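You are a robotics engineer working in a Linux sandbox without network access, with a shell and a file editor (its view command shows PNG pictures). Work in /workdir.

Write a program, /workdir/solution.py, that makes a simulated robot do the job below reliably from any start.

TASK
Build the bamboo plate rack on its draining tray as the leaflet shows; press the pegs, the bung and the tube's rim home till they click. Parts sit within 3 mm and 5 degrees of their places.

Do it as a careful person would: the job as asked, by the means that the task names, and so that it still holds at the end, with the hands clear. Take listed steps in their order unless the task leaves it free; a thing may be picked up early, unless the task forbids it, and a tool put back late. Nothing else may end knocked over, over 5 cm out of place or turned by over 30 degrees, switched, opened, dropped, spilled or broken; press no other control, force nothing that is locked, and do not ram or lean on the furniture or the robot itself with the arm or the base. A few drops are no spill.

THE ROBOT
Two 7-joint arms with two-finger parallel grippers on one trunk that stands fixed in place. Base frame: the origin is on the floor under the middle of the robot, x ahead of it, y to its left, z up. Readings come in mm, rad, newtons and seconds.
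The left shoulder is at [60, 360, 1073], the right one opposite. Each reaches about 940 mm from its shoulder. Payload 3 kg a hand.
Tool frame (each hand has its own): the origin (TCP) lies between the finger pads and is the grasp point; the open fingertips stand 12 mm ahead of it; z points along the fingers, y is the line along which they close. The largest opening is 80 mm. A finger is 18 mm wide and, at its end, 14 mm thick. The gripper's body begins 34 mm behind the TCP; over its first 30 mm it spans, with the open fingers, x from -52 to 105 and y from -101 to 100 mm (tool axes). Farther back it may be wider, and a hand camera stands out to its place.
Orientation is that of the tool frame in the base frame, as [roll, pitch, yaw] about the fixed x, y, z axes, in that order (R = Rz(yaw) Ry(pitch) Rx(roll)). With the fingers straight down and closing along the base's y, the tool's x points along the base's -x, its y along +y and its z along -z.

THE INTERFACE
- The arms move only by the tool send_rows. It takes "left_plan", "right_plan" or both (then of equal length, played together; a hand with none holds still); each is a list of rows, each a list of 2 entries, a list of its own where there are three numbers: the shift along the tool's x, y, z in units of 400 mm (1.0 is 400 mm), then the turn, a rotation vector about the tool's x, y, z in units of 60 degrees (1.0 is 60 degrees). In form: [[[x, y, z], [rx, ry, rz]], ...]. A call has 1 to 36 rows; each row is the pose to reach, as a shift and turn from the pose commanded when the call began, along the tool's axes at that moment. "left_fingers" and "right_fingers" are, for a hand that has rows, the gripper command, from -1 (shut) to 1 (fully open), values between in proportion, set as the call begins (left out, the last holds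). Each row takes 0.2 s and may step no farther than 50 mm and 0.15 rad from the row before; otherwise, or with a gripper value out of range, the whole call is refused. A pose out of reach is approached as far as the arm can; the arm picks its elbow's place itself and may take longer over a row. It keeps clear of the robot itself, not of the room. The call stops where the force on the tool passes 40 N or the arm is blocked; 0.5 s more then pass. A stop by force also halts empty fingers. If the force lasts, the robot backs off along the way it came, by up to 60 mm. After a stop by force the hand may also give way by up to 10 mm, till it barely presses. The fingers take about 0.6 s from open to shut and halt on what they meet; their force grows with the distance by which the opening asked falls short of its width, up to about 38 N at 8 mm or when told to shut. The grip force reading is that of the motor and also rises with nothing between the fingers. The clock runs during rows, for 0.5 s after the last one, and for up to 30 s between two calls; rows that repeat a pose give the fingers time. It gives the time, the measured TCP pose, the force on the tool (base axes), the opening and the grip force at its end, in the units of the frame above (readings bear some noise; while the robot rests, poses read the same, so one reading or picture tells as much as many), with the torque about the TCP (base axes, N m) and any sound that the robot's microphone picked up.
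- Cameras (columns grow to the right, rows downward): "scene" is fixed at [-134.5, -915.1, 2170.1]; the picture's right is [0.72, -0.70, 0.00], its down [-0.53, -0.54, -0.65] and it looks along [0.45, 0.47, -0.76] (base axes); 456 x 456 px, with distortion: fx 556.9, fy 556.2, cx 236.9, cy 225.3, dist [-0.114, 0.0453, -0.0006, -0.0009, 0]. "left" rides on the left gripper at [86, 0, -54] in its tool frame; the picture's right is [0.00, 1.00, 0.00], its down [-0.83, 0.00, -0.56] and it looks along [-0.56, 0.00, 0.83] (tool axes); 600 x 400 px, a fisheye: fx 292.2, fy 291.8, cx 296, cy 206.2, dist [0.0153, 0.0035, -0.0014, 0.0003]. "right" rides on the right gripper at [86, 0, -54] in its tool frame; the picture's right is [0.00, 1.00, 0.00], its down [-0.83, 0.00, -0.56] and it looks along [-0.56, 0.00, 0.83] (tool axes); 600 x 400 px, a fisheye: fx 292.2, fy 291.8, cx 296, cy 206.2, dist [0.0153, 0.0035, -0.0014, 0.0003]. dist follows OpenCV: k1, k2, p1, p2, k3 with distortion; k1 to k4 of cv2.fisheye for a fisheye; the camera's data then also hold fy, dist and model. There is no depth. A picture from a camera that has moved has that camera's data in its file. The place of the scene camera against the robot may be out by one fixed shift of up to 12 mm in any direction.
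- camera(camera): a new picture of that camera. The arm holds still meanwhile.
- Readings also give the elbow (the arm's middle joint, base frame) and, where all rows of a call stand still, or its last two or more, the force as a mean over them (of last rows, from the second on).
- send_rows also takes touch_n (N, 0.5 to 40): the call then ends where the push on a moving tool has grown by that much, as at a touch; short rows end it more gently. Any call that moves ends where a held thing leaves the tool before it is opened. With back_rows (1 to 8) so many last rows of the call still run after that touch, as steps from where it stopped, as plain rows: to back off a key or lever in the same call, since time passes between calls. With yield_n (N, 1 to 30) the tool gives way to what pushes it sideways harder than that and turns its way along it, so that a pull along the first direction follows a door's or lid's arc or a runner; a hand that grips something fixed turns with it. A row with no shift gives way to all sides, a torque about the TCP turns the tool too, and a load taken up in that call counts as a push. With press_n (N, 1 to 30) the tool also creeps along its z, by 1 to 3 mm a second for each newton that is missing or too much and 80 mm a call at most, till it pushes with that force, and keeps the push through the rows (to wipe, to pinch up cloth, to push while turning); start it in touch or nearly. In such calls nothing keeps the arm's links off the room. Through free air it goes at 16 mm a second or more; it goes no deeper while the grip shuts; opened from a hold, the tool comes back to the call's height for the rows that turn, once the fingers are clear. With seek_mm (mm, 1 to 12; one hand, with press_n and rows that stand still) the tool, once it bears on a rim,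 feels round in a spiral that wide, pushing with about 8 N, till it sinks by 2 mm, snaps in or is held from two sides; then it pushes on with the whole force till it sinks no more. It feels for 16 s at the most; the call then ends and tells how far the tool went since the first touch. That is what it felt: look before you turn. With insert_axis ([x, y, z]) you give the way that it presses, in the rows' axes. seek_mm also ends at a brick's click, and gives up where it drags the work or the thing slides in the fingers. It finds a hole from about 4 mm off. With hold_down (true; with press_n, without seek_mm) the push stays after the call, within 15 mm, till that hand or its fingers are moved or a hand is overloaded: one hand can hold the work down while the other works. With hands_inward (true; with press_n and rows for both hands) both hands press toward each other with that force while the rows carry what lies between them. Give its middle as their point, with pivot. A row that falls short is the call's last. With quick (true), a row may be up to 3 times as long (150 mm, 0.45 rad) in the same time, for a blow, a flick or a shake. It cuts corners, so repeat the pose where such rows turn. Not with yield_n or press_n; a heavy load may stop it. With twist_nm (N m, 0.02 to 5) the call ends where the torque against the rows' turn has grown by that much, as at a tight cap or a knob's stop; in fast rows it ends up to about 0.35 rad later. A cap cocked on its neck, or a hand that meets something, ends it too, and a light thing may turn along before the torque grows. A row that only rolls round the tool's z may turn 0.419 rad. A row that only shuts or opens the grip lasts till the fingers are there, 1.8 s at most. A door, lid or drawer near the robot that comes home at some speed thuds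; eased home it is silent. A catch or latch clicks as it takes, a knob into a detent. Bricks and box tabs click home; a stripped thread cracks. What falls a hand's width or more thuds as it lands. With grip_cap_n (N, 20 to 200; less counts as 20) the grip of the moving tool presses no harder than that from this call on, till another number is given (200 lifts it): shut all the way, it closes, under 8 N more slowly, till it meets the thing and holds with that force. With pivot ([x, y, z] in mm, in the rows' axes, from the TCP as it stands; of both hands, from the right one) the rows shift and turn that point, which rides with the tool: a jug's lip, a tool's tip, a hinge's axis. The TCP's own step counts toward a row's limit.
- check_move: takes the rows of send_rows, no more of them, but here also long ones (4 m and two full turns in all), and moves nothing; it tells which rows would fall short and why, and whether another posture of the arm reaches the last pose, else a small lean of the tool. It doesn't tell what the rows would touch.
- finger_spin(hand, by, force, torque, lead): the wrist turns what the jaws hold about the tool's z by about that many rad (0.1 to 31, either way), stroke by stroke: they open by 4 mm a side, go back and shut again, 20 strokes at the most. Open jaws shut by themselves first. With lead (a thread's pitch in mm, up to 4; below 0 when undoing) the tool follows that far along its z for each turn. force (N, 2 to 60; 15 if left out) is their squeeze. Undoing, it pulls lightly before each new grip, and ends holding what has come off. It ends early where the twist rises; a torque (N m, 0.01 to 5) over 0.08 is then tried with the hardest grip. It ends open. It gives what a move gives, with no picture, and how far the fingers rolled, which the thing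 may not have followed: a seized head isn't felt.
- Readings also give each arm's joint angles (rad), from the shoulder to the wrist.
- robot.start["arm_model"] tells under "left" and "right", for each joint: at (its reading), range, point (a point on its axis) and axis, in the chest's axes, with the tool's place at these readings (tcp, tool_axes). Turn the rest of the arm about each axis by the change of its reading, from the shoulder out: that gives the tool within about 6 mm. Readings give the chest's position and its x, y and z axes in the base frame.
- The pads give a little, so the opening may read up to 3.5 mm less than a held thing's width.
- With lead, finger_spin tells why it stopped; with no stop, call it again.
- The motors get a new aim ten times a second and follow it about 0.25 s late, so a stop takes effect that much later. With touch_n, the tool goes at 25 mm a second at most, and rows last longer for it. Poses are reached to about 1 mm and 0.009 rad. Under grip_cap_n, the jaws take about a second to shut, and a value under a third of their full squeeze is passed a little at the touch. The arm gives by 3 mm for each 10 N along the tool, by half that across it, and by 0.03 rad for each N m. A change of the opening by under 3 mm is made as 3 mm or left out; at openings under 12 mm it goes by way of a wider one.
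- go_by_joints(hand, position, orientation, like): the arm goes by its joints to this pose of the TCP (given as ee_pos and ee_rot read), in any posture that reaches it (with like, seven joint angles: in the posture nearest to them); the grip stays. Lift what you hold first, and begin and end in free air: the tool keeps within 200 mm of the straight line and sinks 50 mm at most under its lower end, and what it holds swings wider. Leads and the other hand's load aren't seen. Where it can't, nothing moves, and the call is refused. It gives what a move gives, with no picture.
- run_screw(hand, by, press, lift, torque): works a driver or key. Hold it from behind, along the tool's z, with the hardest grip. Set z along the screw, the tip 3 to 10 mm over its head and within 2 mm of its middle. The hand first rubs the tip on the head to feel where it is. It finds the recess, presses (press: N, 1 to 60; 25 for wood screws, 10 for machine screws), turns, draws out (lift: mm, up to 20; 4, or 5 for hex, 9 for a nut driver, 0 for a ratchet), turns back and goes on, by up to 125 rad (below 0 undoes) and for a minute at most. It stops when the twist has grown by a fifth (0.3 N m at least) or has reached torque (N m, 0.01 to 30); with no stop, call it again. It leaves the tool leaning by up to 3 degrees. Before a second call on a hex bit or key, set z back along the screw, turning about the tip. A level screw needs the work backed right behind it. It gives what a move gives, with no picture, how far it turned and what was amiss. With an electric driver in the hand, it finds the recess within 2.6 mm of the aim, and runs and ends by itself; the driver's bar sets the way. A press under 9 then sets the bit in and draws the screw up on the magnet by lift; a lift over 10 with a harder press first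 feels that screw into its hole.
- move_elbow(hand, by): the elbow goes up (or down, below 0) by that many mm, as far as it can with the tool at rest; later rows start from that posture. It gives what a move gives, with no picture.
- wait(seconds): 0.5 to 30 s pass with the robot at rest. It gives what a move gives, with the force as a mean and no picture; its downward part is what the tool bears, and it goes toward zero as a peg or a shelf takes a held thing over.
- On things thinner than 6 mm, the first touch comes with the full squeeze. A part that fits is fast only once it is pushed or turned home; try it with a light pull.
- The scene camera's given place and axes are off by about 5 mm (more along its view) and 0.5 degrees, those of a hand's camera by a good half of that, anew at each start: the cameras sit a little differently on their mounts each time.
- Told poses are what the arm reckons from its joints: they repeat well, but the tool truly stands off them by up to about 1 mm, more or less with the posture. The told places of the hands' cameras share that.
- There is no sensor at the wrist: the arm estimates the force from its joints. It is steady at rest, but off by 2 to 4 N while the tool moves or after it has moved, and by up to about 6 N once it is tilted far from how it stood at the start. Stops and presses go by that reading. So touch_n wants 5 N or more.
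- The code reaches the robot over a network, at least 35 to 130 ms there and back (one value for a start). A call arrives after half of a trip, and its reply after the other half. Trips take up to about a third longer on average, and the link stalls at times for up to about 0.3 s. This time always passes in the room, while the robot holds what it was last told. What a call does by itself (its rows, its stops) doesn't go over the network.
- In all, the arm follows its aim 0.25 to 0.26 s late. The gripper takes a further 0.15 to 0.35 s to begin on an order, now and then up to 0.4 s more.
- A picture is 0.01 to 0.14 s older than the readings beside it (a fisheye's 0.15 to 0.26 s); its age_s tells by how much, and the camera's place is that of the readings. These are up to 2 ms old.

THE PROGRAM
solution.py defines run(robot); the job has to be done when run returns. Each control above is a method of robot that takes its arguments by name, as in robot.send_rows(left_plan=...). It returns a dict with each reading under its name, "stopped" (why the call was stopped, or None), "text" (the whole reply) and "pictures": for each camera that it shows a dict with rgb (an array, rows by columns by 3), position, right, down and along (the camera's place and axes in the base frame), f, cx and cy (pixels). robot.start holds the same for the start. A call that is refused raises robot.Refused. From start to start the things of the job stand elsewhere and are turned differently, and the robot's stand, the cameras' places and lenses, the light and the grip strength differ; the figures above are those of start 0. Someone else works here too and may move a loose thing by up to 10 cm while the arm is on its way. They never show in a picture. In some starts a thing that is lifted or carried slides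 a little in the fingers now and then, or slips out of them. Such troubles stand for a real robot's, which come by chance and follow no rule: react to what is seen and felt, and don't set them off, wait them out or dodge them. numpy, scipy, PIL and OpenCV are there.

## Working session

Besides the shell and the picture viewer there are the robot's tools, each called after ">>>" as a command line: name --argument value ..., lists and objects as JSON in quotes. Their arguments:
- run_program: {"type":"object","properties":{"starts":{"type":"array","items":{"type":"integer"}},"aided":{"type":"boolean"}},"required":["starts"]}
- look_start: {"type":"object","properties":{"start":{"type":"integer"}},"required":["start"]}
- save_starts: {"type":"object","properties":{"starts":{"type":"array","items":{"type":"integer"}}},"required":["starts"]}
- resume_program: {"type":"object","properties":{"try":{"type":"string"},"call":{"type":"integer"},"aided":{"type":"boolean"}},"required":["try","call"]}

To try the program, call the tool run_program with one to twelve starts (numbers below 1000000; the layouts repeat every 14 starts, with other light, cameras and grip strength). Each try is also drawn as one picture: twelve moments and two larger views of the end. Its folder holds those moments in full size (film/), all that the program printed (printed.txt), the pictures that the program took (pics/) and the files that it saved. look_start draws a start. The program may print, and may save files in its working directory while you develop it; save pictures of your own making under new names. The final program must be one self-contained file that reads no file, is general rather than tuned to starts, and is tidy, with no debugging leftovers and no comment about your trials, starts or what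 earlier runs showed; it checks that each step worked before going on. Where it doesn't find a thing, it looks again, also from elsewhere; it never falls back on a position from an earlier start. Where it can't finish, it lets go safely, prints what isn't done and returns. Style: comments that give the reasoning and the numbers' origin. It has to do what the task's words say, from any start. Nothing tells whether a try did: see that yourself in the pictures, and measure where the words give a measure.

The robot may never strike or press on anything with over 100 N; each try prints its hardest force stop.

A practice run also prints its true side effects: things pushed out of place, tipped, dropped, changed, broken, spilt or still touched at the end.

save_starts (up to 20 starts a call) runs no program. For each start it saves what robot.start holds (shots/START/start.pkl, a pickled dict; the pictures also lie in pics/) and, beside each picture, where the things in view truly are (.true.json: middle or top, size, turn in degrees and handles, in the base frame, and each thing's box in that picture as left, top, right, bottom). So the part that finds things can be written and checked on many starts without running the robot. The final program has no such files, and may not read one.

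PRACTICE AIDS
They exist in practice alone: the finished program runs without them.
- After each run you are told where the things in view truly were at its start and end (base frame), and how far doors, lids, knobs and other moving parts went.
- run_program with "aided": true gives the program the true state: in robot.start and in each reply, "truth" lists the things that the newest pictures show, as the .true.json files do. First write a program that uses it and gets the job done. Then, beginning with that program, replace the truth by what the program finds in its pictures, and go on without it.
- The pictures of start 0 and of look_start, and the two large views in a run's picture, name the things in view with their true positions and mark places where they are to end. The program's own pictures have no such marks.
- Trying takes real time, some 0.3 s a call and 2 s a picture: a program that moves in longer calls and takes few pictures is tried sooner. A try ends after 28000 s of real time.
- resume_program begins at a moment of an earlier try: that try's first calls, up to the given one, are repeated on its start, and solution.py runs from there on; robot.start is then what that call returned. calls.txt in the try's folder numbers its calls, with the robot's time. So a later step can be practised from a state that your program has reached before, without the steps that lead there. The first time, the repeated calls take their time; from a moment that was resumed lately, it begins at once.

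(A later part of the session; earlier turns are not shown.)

```bash
cd /workdir && ./st 030; cat st lg; cat v.py
```

```text
030_start14 buR DROP <the bung slipped out of the fingers> {[ 676.53 -181.04 753.99] [ 1. -0. -0.] pic48} | buL>rest down-0.46 {[620.52 39.31 750.49] [ 1. -0. -0.] pic70} | buL>rest <the bung is not where it was> {[581.26 7.8 750.49] [-1. 0.01 0. ] pic81} | buR>rest down2.93 {[629.77 44.24 750.49] [-1. -0.01 0. ] pic104} | buL>rest down-0.08 {[619.85 39.66 750. ] [0. 0. 1.] pic126} | buR 2.6 !24 | foL DROP <the foot slipped out of the fingers> {[725.05 97.86 752. ] [-0. -0. 1.] pic166} | foR 0.6 (1.3 0.90) | foL DROP <the foot slipped out of the fingers> {[773.85 42.7 779.34] [-0.01 0.01 1. ] pic203} | foR -0.1 (1.2 0.98) | raL>rest DROP <the rail slipped out of the fingers> {[638.75 171.39 751.01] [ 0. -0. 1.] pic243} | raR 0.4 (1.4 0.98) | raL 0.7 (0.7 0.84) | peR 12.0 5.7 !15 | peR 12.0 5.4 !15 | peR 11.8 5.6 !15 | peR 12.2 10.1 ~0.08 !15 | peR 11.5 5.1 !15 | peR 12.0 11.1 ~4.89 !15 | peR 11.9 5.4 !15 | peR DROP <the peg slipped out of the fingers> {[ 694.6 -259.82 746.42] [ 1. 0. -0.] pic427} <no hand can take the peg> {[ 694.51 -260.08 746.42] [ 1. 0. -0.] pic436} <no hand can take the peg> {[ 694.52 -260.11 746.42] [1. 0. 0.] pic445} <no hand can take the peg> {[ 694.6 -260.13 746.42] [ 1. 0. -0.] pic457} <no hand can take the peg> {[ 694.53 -260.11 746.42] [1. 0. 0.] pic466} <no hand can take the peg> {[ 694.57 -260.24 746.42] [1. 0. 0.] pic478} <no hand can take the peg> <GAVE UP no hand can take the peg> | siR>rest <the arm fell short of its way> {[ 923.94 -423.12 744.5 ] [-0. 0. 1.] pic492} | siR>rest <something is in the way of the fingers> {[ 923.79 -423.42 744.5 ] [-0. -0. 1.] pic507} <no hand can take the sieve> {[ 923.98 -423.47 744.5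 ] [-0. -0. 1.] pic516} <no hand can take the sieve> {[ 923.9 -423.33 744.5 ] [-0. -0. 1.] pic525} <no hand can take the sieve> {[ 923.83 -423.29 744.5 ] [-0. -0. 1.] pic534} <no hand can take the sieve> {[ 923.78 -423.36 744.5 ] [-0. -0. 1.] pic543} | siR>rest <something is in the way of the fingers>
030_start16 buR DROP <the bung slipped out of the fingers> {[ 681.12 -204.82 753.5 ] [-0. -0. 1.] pic48} | buR 7.1 2.3 !24 | foL DROP <the foot slipped out of the fingers> {[767.08 110.25 752. ] [-0. -0. 1.] pic87} | foR <the foot is not where it was> {[764.76 110.54 752. ] [-0. 0. 1.] pic101} | foL <the foot is not where it was> {[766.86 110.13 752. ] [-0. 0. 1.] pic115} | foL <the fingers did not close on what they should> {[766.83 111.52 751.36] [-0. -0.07 1. ] pic132} | foL <the fingers did not close on what they should> {[767.21 115.07 751.36] [-0. -0.07 1. ] pic149} | foR <the foot is not where it was> {[765.57 115.13 751.36] [-0. -0.07 1. ] pic163} | foL <the foot is not where it was>
030_start17 buR DROP <the bung slipped out of the fingers> {[ 609.85 -207.74 750. ] [0. 0. 1.] pic47} | buR 2.6 !24 | foL DROP <the foot slipped out of the fingers> {[713.84 260.21 751.69] [-0. -0. 1.] pic88} | foL -0.2 (0.8 0.93) | foL DROP <the foot slipped out of the fingers> {[781.2 -38.97 759.27] [0.06 0.02 1. ] pic121} | foR -0.4 (1.0 0.96) | raL 2.6 (0.9 0.96) | raL DROP <the rail slipped out of the fingers> {[833.55 276.05 751.01] [0. 0. 1.] pic173} | raL 0.3 (0.7 0.91) | peR 12.1 0.1 | peR 15.6 12.2 5.3 !15 | peR 12.2 6.4 !15 | peR 12.1 5.1 !15 | peR DROP <the peg slipped out of the fingers> {[ 733.26 -213.09 757.78] [ 0.98 0. -0.21] pic294} | peR>rest down0.34 {[ 699.51 -560.94 746.42] [ 1. 0. -0.] pic316} | peR>rest down-0.59 {[ 859.88 -560.85 779.25] [-0. -0. 1.] pic341} | peR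 11.9 5.6 !15 | peR 11.7 5.3 !15 | peR 11.9 -0.3 | peR 12.1 5.4 !15 | peR 12.0 5.2 !15 | peR 11.7 5.1 !15 | peR 12.1 5.4 !15 | peR DROP <the peg slipped out of the fingers> {[ 801.44 -268.74 749.92] [ 1. -0. -0.] pic492} | peR>rest down0.92 {[ 701.2 -441.05 746.42] [ 1. -0. -0.] pic515} | peR>rest <the arm fell short of its way> {[ 701.08 -441. 746.42] [ 1. -0. -0.] pic528} | peR>rest <the arm fell short of its way> {[ 701.04 -440.92 746.42] [ 1. -0. -0.] pic541} | peR>rest <the arm fell short of its way> {[ 700.99 -440.86 746.42] [ 1. -0. -0.] pic554} | peR>rest down-0.61 {[ 859.35 -560.9 779.25] [ 0. -0. 1.] pic577} | peR 11.8 10.7 ~4.72 !15 | siR DROP <the sieve slipped out of the fingers> {[ 657.65 -437.08 744.5 ] [-0. 0. 1.] pic616} | siR -0.3 poke0.56 | tuR DROP <the tube slipped out of the fingers> {[ 905.71 -203.58 766.96] [-1. -0.05 -0. ] pic656} <no hand can take the tube> {[ 905.77 -203.52 766.96] [-1. -0.05 -0. ] pic665} <no hand can take the tube> {[ 905.72 -203.5 766.96] [-1. -0.05 -0. ] pic674} <no hand can take the tube> {[ 905.71 -203.52 766.96] [-1. -0.05 -0. ] pic683} <no hand can take the tube> {[ 905.62 -203.57 766.96] [-1. -0.05 -0. ] pic692} <no hand can take the tube> {[ 905.49 -203.62 766.96] [-1. -0.05 -0. ] pic701} <no hand can take the tube>
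030_start19 buL 8.3 3.2 !24 | foL 0.5 (0.7 0.89) | foL 6.5 3.4 4.6 0.8 (1.5 0.90) | raL 0.2 (0.8 0.83) | raL -0.2 (1.2 0.91) | peL 11.6 -0.2 | peL 12.0 7.1 !15 | peR 11.6 5.7 !15 | peR 12.0 5.5 !15 | peR 11.5 5.2 !15 | peR 12.0 4.5 !15 | peR DROP <the peg slipped out of the fingers> {[ 615.93 -110.57 758.91] [ 0.97 -0.01 -0.25] pic244} | peR>rest <stopped in row 9 (right hand): the force on the tool passed its limit at 44 N (the readings are from after the stop); the commanded pose is now the measured one> <stopped in row 12 (right hand): the force on the tool passed its limit at 46 N (the readings are from after the stop); the commanded pose is now the measured one> <stopped in row 5 (right hand): the force on the tool passed its limit at 45 N (the readings are from after the stop); the commanded pose is now the measured one> <stopped in row 5 (right hand): the force on the tool passed its limit at 54 N (the readings are from after the stop); the commanded pose is now the measured one> <stopped in row 5 (right hand): the force on the tool passed its limit at 59 N (the readings are from after the stop); the commanded pose is now the measured one> <stopped in row 12 (right hand): the force on the tool passed its limit at 45 N (the readings are from after the stop); the commanded pose is now the measured one> <GAVE UP stopped in row 12 (right hand): the force on the tool passed its limit at 45 N (the readings are from after the stop); the commanded pose is now the measured one> down5.59
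#!/usr/bin/env python3
"""one line per run: taps per part, troubles"""
import sys,glob,re
for a in sys.argv[1:]:
  for f in sorted(glob.glob(f'/workdir/runs/{a}*/log.txt')):
    out=[];cur=None
    for l in open(f):
        w=l.split()
        if not w: continue
        if w[0]=='plan': cur=[w[1][:2]+w[2][0].upper()+('' if l.strip().endswith('True') else '>rest')]; out.append(cur)
        elif cur is None: 
            if w[0] in('TROUBLE','pull'): out.append([l.strip()[:60]])
        elif w[0]=='tap': cur.append('%.1f'%float(w[2]))
        elif w[0]=='pressed' and w[4]!='0': cur.append('!%s'%w[2])
        elif w[0]=='pressed' and w[1]=='sieve': cur.append('poke'+w[3])
        elif w[0]=='sought': cur.append('~'+w[2])
        elif w[0]=='DROP': cur.append('DROP')
        elif w[0]=='poked': cur.append('poke'+w[1])
        elif w[0]=='down': cur.append('down'+w[2])
        elif w[0]=='placed': cur.append('(%.1f %s)'%(float(w[2]),w[-2]))
        elif w[0]=='held' and abs(float(re.sub(r'[\[\](]',' ',l).split()[5]))>3.5: cur.append('SLID'+re.sub(r'[\[\](]',' ',l).split()[5])
        elif w[0]=='TROUBLE': cur.append('<'+' '.join(w[1:])+'>')
        elif w[0]=='found': cur.append('{'+re.sub(r'\s+',' ',('' if 'False' not in l else 'LOST ')+l[l.index('['):].strip())+'}')
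        elif w[0]=='pull': cur.append('PULL')
        elif w[0]=='Traceback': cur.append('CRASH')
    print(f.split('/')[-2],' | '.join(' '.join(c) for c in out))
#!/bin/sh
# compact log of a run
grep -v '^   #.*gap[0-9.]* $' /workdir/runs/$1*/log.txt | sed 's/^[^:]*log.txt://; s/stopped in row/row/; s/ ([a-z]* hand)//; s/  */ /g; s/\[ /[/g' | cut -c1-${2:-210}
from dev import *
a=sys.argv[1:]; ns=[int(x) for x in a[1:]]
view(a[0],ns,scale=1.5 if len(ns)<=4 else 1.0,cols=2 if len(ns)<=4 else 3)
```

```bash
cd /workdir && cat src/d_arm.py
```

```text
# ----------------------------------------------------------------------------
# The arms: reach, the room that a hand takes up, and moves.
# ----------------------------------------------------------------------------

FINGERS_DOWN = pose_of(pitch=180.0)
# Link lengths from arm_model: upper arm, forearm, and the wrist's offsets across and along the tool.
UPPER_ARM, FOREARM, WRIST_ACROSS, WRIST_ALONG = 326.6, 392.7, 88.0, 207.0
WRIST_RADIUS = 62.0  # of the balls that cover the wrist and the forearm
FULL_OPENING = 80.0


class Trouble(Exception):
    """A step did not work. It may name a thing that is to be looked for because of it."""

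    def __init__(self, what, thing=None):
        super().__init__(what)
        self.thing = thing


def tool_pose(position, yaw, tilt=0.0, roll=0.0):
    """At yaw 0 the camera is on the robot's side of the fingers; tilt above 0 raises the camera."""
    return pose_of(position, yaw, tilt, roll) @ FINGERS_DOWN


def hand_points(gap):
    """Points on the surface of the hand (tool frame), measured in pictures by the other hand."""
    def block(xs, ys, zs, step):
        axes = [np.linspace(*ends, int(abs(ends[1] - ends[0]) / step) + 2) for ends in (xs, ys, zs)]
        return np.stack(np.meshgrid(*axes), axis=-1).reshape(-1, 3)

    parts = [block(both(19), both(92), (-34, -34.1), 12), block(both(26), both(102), (-48, -48.1), 14),
             block((-52, -28), both(16), (-43, -88), 16), block((80, 112), both(14), (-66, -78), 12),
             block((88, 100), both(14), (-47, -47.1), 10)]
    for sign in (-1, 1):
        inner = gap / 2
        parts.append(block(both(9), (sign * inner, sign * (inner + 14)), (-6, 4), 8))
        parts.append(block(both(9), (sign * inner, sign * (inner + 14)), (12, 12.1), 3))
        parts.append(block(both(9.5), (sign * (inner + 10), sign * (inner + 20)), (-18, -18.1), 8))
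        parts.append(block(both(10), (sign * (inner + 8), sign * (inner + 26)), (-29, -29.1), 8))
    return np.unique(np.round(np.vstack(parts) * 2) / 2, axis=0)


class Arm:
    def __init__(self, link, side):
        self.link, self.side = link, side
        self.sign = 1 if side == "left" else -1
        model, start = link.robot.start["arm_model"][side], link.robot.start
        self.shoulder = np.array(start["chest position"]) + np.array(model["point"][0]) @ np.array(start["chest axes"])
        self.mount, self.last_picture = Mount(), None
        self.aim = self.tool  # the commanded pose, which rows start from
        self.failures = []  # tool poses at which taking or placing the present part did not work
        self.fell_short = False

    def reading(self, name):
        return self.link.reply[f"{self.side}_{name}"]

    @property
    def tool(self):
        roll, pitch, yaw = np.degrees(self.reading("ee_rot"))
        return pose_of(self.reading("ee_pos"), yaw, pitch, roll)

    pose = tool  # a held thing rides on the tool

    @property
    def gap(self):
        return self.reading("finger_gap")

    @contextlib.contextmanager
    def trying(self, tool):
        """Remember this tool pose as a failure, unless all goes well."""
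        self.failures.append(tool)
        yield tool
        self.failures.pop()

    def posture(self, tools):
        """Reach to spare (mm), wrist bend and roll to spare (degrees), and balls that cover the wrist.

        The arm is taken to lie in the plane of the shoulder and the tool's axis, where it reaches farthest.
        """
        axis, offset = tools[..., :3, 2], tools[..., :3, 3] - self.shoulder
        along = np.sum(offset * axis, axis=-1, keepdims=True)
        outward = unit(offset - along * axis)
        across = np.sum(offset * outward, axis=-1, keepdims=True)
        span = np.hypot(along - WRIST_ALONG, across - WRIST_ACROSS)
        at_wrist = np.arccos(np.clip((span ** 2 + FOREARM ** 2 - UPPER_ARM ** 2) / (2 * span * FOREARM), -1, 1))
        # The forearm's axis passes 12 degrees off the line from the elbow to the wrist.
        bend = np.arctan2(across - WRIST_ACROSS, along - WRIST_ALONG) - at_wrist - np.radians(12)
        roll = np.degrees(np.arctan2(np.sum(outward * tools[..., :3, 1], axis=-1),
                                     -np.sum(outward * tools[..., :3, 0], axis=-1)))
        # The last joint turns from -119 to 209 degrees (mirrored on the left); the one before bends to -33.
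        roll_spare = 164 - np.abs(wrapped(self.sign * roll - 45))
        tip, forearm = tools[..., :3, 3], np.cos(bend) * axis + np.sin(bend) * outward
        wrist, hinge = tip - WRIST_ALONG * axis - WRIST_ACROSS * outward, np.cross(axis, outward)
        balls = np.stack([tip - 140 * axis, tip - WRIST_ALONG * axis, wrist - 50 * hinge, wrist + 50 * hinge,
                          wrist - 90 * forearm, wrist - 180 * forearm], axis=-2)
        return (UPPER_ARM + FOREARM - span)[..., 0], np.degrees(bend[..., 0]) + 33, roll_spare, balls

    def angles(self, tool):
        """Yaw, tilt and roll, the yaw counted the way that the wrist can turn."""
        angles = Rotation.from_matrix((tool @ FINGERS_DOWN)[:3, :3]).as_euler("ZYX", degrees=True)
        offset = tool[:3, 3] - self.shoulder
        middle = np.degrees(np.arctan2(offset[1], offset[0])) - self.sign * 45
        angles[0] = middle + wrapped(angles[0] - middle)
        return angles

    def within_reach(self, tool, spare=12.0):
        """The pose, drawn toward the shoulder or pushed from it as far as reach and the wrist's bend demand."""
        inward = unit((self.shoulder - tool[:3, 3]) * [1, 1, 0])
        for _ in range(100):
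            reach, bend, _, _ = self.posture(tool)
            if reach >= spare and bend >= 6:
                break
            tool = shifted(tool, 2 * inward if reach < spare else -2 * inward)
        return tool

    def line(self, start, end, step=40.0):
        """Poses on a straight way, close enough for rows."""
        first, last = (np.r_[tool[:3, 3], self.angles(tool)] for tool in (start, end))
        count = max(1, int(np.ceil(max(np.linalg.norm((last - first)[:3]) / step,
                                       np.linalg.norm((last - first)[3:]) / 7.5))))
        return [tool_pose(values[:3], *values[3:]) for values in np.linspace(first, last, count + 1)[1:]]

    def through(self, poses, step):
        return [tool for pair in zip(poses, poses[1:]) for tool in self.line(*pair, step)]

    def rows(self, way):
        """Poses as rows: shifts in units of 400 mm and turns in units of 60 degrees, in the tool's axes."""
        twists = [to_twist(inverse(self.aim) @ tool) for tool in way]
        return [[list(twist[:3] / 400), list(twist[3:] / (np.pi / 3))] for twist in twists]

    def follow(self, way, opening=None, settle=0, **options):
        """Send the poses, 20 a call so that no call turns by half a turn; returns why it stopped, if it did."""
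        way = list(way) + [way[-1]] * settle
        if opening is not None:
            options[f"{self.side}_fingers"] = float(np.clip(2 * opening / FULL_OPENING - 1, -1, 1))
        for first in range(0, len(way), 20):
            part = way[first:first + 20]
            step = to_twist(inverse(self.aim) @ part[0])
            if np.linalg.norm(step[:3]) > 49 or np.linalg.norm(step[3:]) > 0.148:
                self.fell_short = True
                return "the arm fell short of its way"
            stopped = self.link.call("send_rows", **{f"{self.side}_plan": self.rows(part)}, **options)["stopped"]
            # The commanded pose is never told. Readings scatter about it by 0.3 mm, so they only nudge
            # its estimate, unless a stop or a press has put it somewhere else.
            miss = to_twist(inverse(part[-1]) @ self.tool)
            near = not stopped and np.linalg.norm(miss[:3]) < 1.5 and np.linalg.norm(miss[3:]) < 0.012
            self.aim = part[-1] @ from_twist(0.3 * miss) if near else self.tool
            if stopped:
                return stopped
        return None

    def set_fingers(self, opening):
        return self.follow([self.aim], opening, settle=4)

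    @property
    def twisted(self):
        """Whether the upper arm or the forearm has rolled so far out of the arm's plane that joints meet their ends."""
        joints = self.reading("joint angles")
        return self.fell_short or abs(joints[2]) > 0.8 or abs(joints[4]) > 2.4

    def untwist(self, tool):
        """By the joints to the posture in that plane, for a tool that points down at yaw 0 in free air."""
        offset = tool[:3, 3] - self.shoulder
        heading = float(-self.sign * np.arctan2(offset[1], offset[0]))
        self.link.call("go_by_joints", hand=self.side, position=list(tool[:3, 3]), orientation=[np.pi, 0, np.pi],
                       like=[heading, 0.3, 0, 1.9, 0, 1.0, heading])
        self.aim, self.fell_short = self.tool, False

    def picture(self):
        data = self.link.call("camera", camera=self.side)["pictures"][self.side]
        self.last_picture = Picture(data, self.tool, self.gap, self.mount)
        return self.last_picture


class Link:
    """The robot, with its latest readings."""

    def __init__(self, robot):
        self.robot, self.reply = robot, dict(robot.start)
        self.clicks = 0

    def call(self, name, **arguments):
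        try:
            reply = getattr(self.robot, name)(**arguments)
        except self.robot.Refused as refusal:
            raise Trouble(f"{name} was refused ({refusal})") from refusal
        self.reply.update(reply)
        self.clicks += sum(line.startswith("heard") and ("snap" in line or "click" in line)
                           for line in reply["text"].splitlines())
        return reply
```

```bash
cd /workdir && ./lg 030_start19 230 | sed -n '/DROP/,$p' | head -50
```

```text
DROP peg 11 32 [605.85 -133.45 812.74]
SLIPPED peg [596.05 -103.62 779.28]
TROUBLE the peg slipped out of the fingers
round view pic238
round view pic240
round view pic242
round view pic244
 fits tray ((0.74 621.74) (0.73 626.63))
refit tray True ([-0.35 -0.99 -0. ] [0. 0. -0.03]) pic244
 trace peg 0.77 [616.91 -110.12 758.47] [-0.05 0.95 -0.31]
 fits peg ((0.71 164.05) (0.96 167.41))
 fits peg ((0.41 149.38) (0.46 153.17) (0.38 148.13) (0.41 152.88) (0.96 167.97) (0.00 99.34))
found peg ((peg True)) [615.93 -110.57 758.91] [0.97 -0.01 -0.25] pic244
plan peg right 9.98 [95.34 14.43 -0. ] [-60. -0. 0.] [9. -0.1 39.25] [620. -440. 746.43] [1. -0.01 0. ] False
 fits peg ((0.76 64.38) (0.85 64.36))
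refit peg True ([0.1 0.03 0.39] [-0.04 0. 0.01]) pic246
gripped 11.60 ([0.33 -0.51 0.42] [-0.22 0.01 0.04])
 #251 t558.0 send r n10 p[625.1 -441.2 805.5] F[-1.1 -0.3 3.7] q3=-0.49 gap11.6 stops so far: 1, the hardest at 44 N | row 9: the force on the tool passed its limit at 44 N (the readings are from after the stop); the commanded pos
TROUBLE row 9: the force on the tool passed its limit at 44 N (the readings are from after the stop); the commanded pose is now the measured one
 #252 t564.1 send r n13 p[624.4 -481. 806.3] F[-1.1 1. 7.1] q3=-0.58 gap11.6 stops so far: 2, the hardest at 46 N | row 12: the force on the tool passed its limit at 46 N (the readings are from after the stop); the commanded pose 
TROUBLE row 12: the force on the tool passed its limit at 46 N (the readings are from after the stop); the commanded pose is now the measured one
 #253 t569.7 send r n20 p[629.4 -483.1 805.3] F[0.5 1.8 5.4] q3=-0.56 gap11.6 stops so far: 3, the hardest at 46 N | row 5: the force on the tool passed its limit at 45 N (the readings are from after the stop); the commanded pose 
TROUBLE row 5: the force on the tool passed its limit at 45 N (the readings are from after the stop); the commanded pose is now the measured one
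 #254 t574.9 send r n20 p[635.9 -484.9 806.2] F[0.6 2.2 6. ] q3=-0.53 gap11.6 stops so far: 4, the hardest at 54 N | row 5: the force on the tool passed its limit at 54 N (the readings are from after the stop); the commanded pose 
TROUBLE row 5: the force on the tool passed its limit at 54 N (the readings are from after the stop); the commanded pose is now the measured one
 #255 t579.9 send r n20 p[641. -486.3 806.2] F[2.4 0.2 7.2] q3=-0.51 gap11.6 stops so far: 5, the hardest at 59 N | row 5: the force on the tool passed its limit at 59 N (the readings are from after the stop); the commanded pose i
TROUBLE row 5: the force on the tool passed its limit at 59 N (the readings are from after the stop); the commanded pose is now the measured one
 #256 t587.3 send r n20 p[642. -454.8 805.4] F[-1.6 -1.5 5.2] q3=-0.30 gap11.6 stops so far: 6, the hardest at 59 N | row 12: the force on the tool passed its limit at 45 N (the readings are from after the stop); the commanded pos
TROUBLE row 12: the force on the tool passed its limit at 45 N (the readings are from after the stop); the commanded pose is now the measured one
TROUBLE GAVE UP row 12: the force on the tool passed its limit at 45 N (the readings are from after the stop); the commanded pose is now the measured one
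 #257 t594.9 send r n17 p[665.9 -481.6 805.2] F[1.2 -0.3 4.9] q3=-0.53 gap11.6 stops so far: 7, the hardest at 59 N | row 16: the force on the tool passed its limit at 54 N (the readings are from after the stop); the commanded pos
 #258 t599.5 send r n11 p[662. -481.7 805.3] F[0.5 -0.8 6.4] q3=-0.52 gap11.6 stops so far: 8, the hardest at 59 N | row 5: the force on the tool passed its limit at 46 N (the readings are from after the stop); the commanded pose 
 #259 t606.5 send r n20 p[633.1 -452.5 798.3] F[-0.8 0. 3. ] q3=-0.26 gap11.9 stops so far: 9, the hardest at 59 N | row 14: the force on the tool passed its limit at 43 N (the readings are from after the stop); the commanded pose
 #260 t612.3 send r n11 p[619.9 -519.8 779.5] F[-1.2 -0.5 0.5] q3=-0.41 gap11.9 stops so far: 9, the hardest at 59 N
 fits peg ((0.49 42.52))
held peg 0.49 ([-0.6 -0.58 -0.46] [0.01 0.05 0.01]) pic261
 #262 t615.0 send r n19 {'touch_n': 6} p[620. -520.9 761.2] F[0.6 -0.1 -0.3] q3=-0.38 gap11.9 stops so far: 9, the hardest at 59 N | row 10: TOUCH
down peg 5.59 ([5.59 -0.82 0.65] [-0.15 0.06 0.33])
 #263 t616.9 send r n5 {'fingers': -0.5} p[619.2 -520.6 761.4] F[1.3 0. -1.1] q3=-0.39 gap19.8 stops so far: 9, the hardest at 59 N
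 #264 t618.3 send r n4 p[619.2 -520.7 806.6] F[1.6 1.2 -0.6] q3=-0.45 gap19.8 stops so far: 9, the hardest at 59 N
 #265 t621.5 send r n13 p[659.3 -499.9 990.3] F[0.5 2. -0.9] q3=-0.38 gap19.8 stops so far: 9, the hardest at 59 N
```

```bash
cd /workdir && ./lg 030_start16 200 | sed -n '/DROP foot/,$p' | grep -v round | head -70
```

```text
DROP foot 14 16 [750.41 89.94 787.8 ]
SLIPPED foot [764.46 94.58 753.12]
TROUBLE the foot slipped out of the fingers
 fits tray ((0.98 509.94))
refit tray True ([-0.28 0.88 0. ] [-0. -0. -0.07]) pic87
 fits foot ((0.97 317.91))
refit foot True ([-0.11 -0.63 -0. ] [-0. 0. 0.05]) pic87
 trace foot 0.99 [767.48 111.07 754.47] [1. 0.02 -0.02]
 fits foot ((0.81 490.24) (0.36 322.19) (0.39 403.53) (0.42 372.88) (0.40 398.02) (0.72 482.78) (0.74 497.04) (0.43 376.25) (0.48 394.59) (0.55 383.62) (0.46 376.26) (0.76 366.64))
 fits foot ((0.81 489.36) (0.79 482.50) (0.74 474.69) (0.73 469.53) (0.81 491.69) (0.04 350.82))
found foot ((foot True)) [767.08 110.25 752. ] [-0. -0. 1.] pic87
plan foot right 1.02 [182.9 19.89 6.38] [176.44 19.89 -6.38] [62. 0. 22.35] [764.75 65.41 755.5 ] [0. 0. 1.] True
 fits foot ((0.40 248.21) (0.40 249.22))
refit foot False ([0. 0. 0.] [0. 0. 0.]) pic92
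TROUBLE the foot is not where it was
 fits tray ((0.91 625.47))
refit tray True ([0.24 -1.5 0. ] [0. 0. 0.29]) pic101
 fits foot ((0.93 326.98))
refit foot True ([-1.09 2.01 -0. ] [-0. 0. 0.02]) pic101
 trace foot 0.99 [765.79 111.04 752.85] [1. 0.01 -0.01]
 fits foot ((0.76 354.96) (0.37 323.94) (0.43 390.85) (0.50 351.29) (0.46 344.32) (0.38 395.77) (0.66 343.39) (0.33 365.96) (0.31 417.19) (0.58 422.12) (0.43 387.05) (0.56 370.51))
 fits foot ((0.74 357.11) (0.65 356.27) (0.65 345.49) (0.59 347.38) (0.76 353.78) (0.75 357.28))
found foot ((foot True)) [764.76 110.54 752. ] [-0. 0. 1.] pic101
plan foot left 1.09 [-176.94 19.89 6.38] [-183.28 19.89 -6.38] [62. 0. 22.35] [762.57 65.22 755.5 ] [0. 0. 1.] True
 fits foot ((0.43 239.45) (0.45 238.44))
refit foot False ([0. 0. 0.] [0. 0. 0.]) pic106
TROUBLE the foot is not where it was
 fits tray ((0.97 597.05))
refit tray True ([0.53 1.19 0. ] [-0. 0. -0.34]) pic115
 fits foot ((0.97 324.19))
refit foot True ([0.92 -2.06 -0. ] [-0. -0. -0.03]) pic115
 trace foot 0.99 [766.52 110.25 752.99] [1. 0.01 -0.02]
 fits foot ((0.81 364.52) (0.78 437.07) (0.42 411.82) (0.54 364.02) (0.40 421.76) (0.42 413.26) (0.72 350.02) (0.32 439.23) (0.32 468.84) (0.52 399.07) (0.38 411.85) (0.42 404.63))
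 fits foot ((0.82 365.04) (0.75 368.89) (0.71 349.39) (0.66 357.23) (0.78 362.68) (0.81 363.78))
found foot ((foot True)) [766.86 110.13 752. ] [-0. 0. 1.] pic115
plan foot left 1.22 [-1.4 19.89 -6.38] [-183.62 19.89 -6.38] [62. -0. 22.35] [764.54 64.65 755.5 ] [-0. -0. 1.] True
 fits foot ((0.69 181.30) (0.69 181.33))
refit foot True ([0.29 -0.73 0. ] [0. 0. 0.12]) pic118
gripped 22.00 ([0.17 -0.23 -0.35] [-0.17 -0.06 0.03])
TROUBLE the fingers did not close on what they should
 fits tray ((0.94 556.50))
refit tray True ([-4.34 -0.15 0. ] [-0. 0. 0.08]) pic132
 fits foot ((0.95 328.16))
refit foot True ([-0.04 0.24 -0. ] [-0. 0. 0.01]) pic132
 trace foot 0.98 [767.88 111.94 753.68] [-1. 0.03 0.02]
 fits foot ((0.84 316.89) (0.85 306.30) (0.43 401.17) (0.43 380.74) (0.41 305.63) (0.29 423.94) (0.69 313.93) (0.48 407.71) (0.49 385.48) (0.54 385.27) (0.37 409.60) (0.82 358.67))
 fits foot ((0.83 323.01) (0.76 359.44) (0.73 313.19) (0.69 351.28) (0.85 415.98) (0.82 321.46))
found foot ((foot True)) [766.83 111.52 751.36] [-0. -0.07 1. ] pic132
plan foot left 0.44 [-1.29 -0.09 4.07] [-1.36 0. 6. ] [15. -0. 20.] [764.32 68.99 755.5 ] [0. 0. 1.] True
 fits foot ((0.68 110.63) (0.66 111.23))
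refit foot True ([-0.17 -1.11 -0.08] [-0. -0. 0.04]) pic135
gripped 22.80 ([-0.21 -0.4 -1.12] [0.37 -0.14 0.04])
TROUBLE the fingers did not close on what they should
 fits tray ((0.98 508.23))
refit tray True ([-3.3 0.01 0. ] [-0. 0. -0.08]) pic149
 fits foot ((0.95 328.39))
refit foot True ([0.11 0.03 0. ] [-0. 0. 0.02]) pic149
 trace foot 0.98 [766.91 115.31 753.55] [1. -0.02 0.02]
 fits foot ((0.87 292.83) (0.78 349.00) (0.33 395.02) (0.58 364.72) (0.49 392.29) (0.36 402.99) (0.70 271.11) (0.35 413.50) (0.37 422.16) (0.39 383.40) (0.39 388.27) (0.85 292.98))
 fits foot ((0.86 293.01) (0.73 323.22) (0.69 270.31) (0.57 315.90) (0.88 292.71) (0.82 441.75))
found foot ((foot True)) [767.21 115.07 751.36] [-0. -0.07 1. ] pic149
plan foot right 0.62 [176.55 27.01 -4.57] [175.51 26.84 -6.73] [15. 0. 22.78] [764.6 72.28 755.5 ] [0. 0. 1.] True
 fits foot ((0.43 105.04) (0.47 103.94))
refit foot False ([0. 0. 0.] [0. 0. 0.]) pic154
TROUBLE the foot is not where it was
 fits tray ((0.93 619.73))
refit tray True ([-0.12 -1.47 -0. ] [-0. 0. 0.02]) pic163
 fits foot ((0.97 326.90))
refit foot True ([-1.01 1.43 -0. ] [-0. -0. -0.03]) pic163
 trace foot 0.97 [766.39 114.99 751.86] [-1. 0.02 -0.01]
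```

```bash
cd /workdir && ./py v.py 030_start16 85 87 92 118 && cp tmp/a.png tmp/b.png && ./py v.py 030_start19 240 246 261 && ls runs/030_start19/film | head -20
```

```text
00_0s.png
01_26s.png
02_53s.png
03_104s.png
04_131s.png
05_167s.png
06_208s.png
07_269s.png
08_337s.png
09_415s.png
10_520s.png
11_622s.png
```

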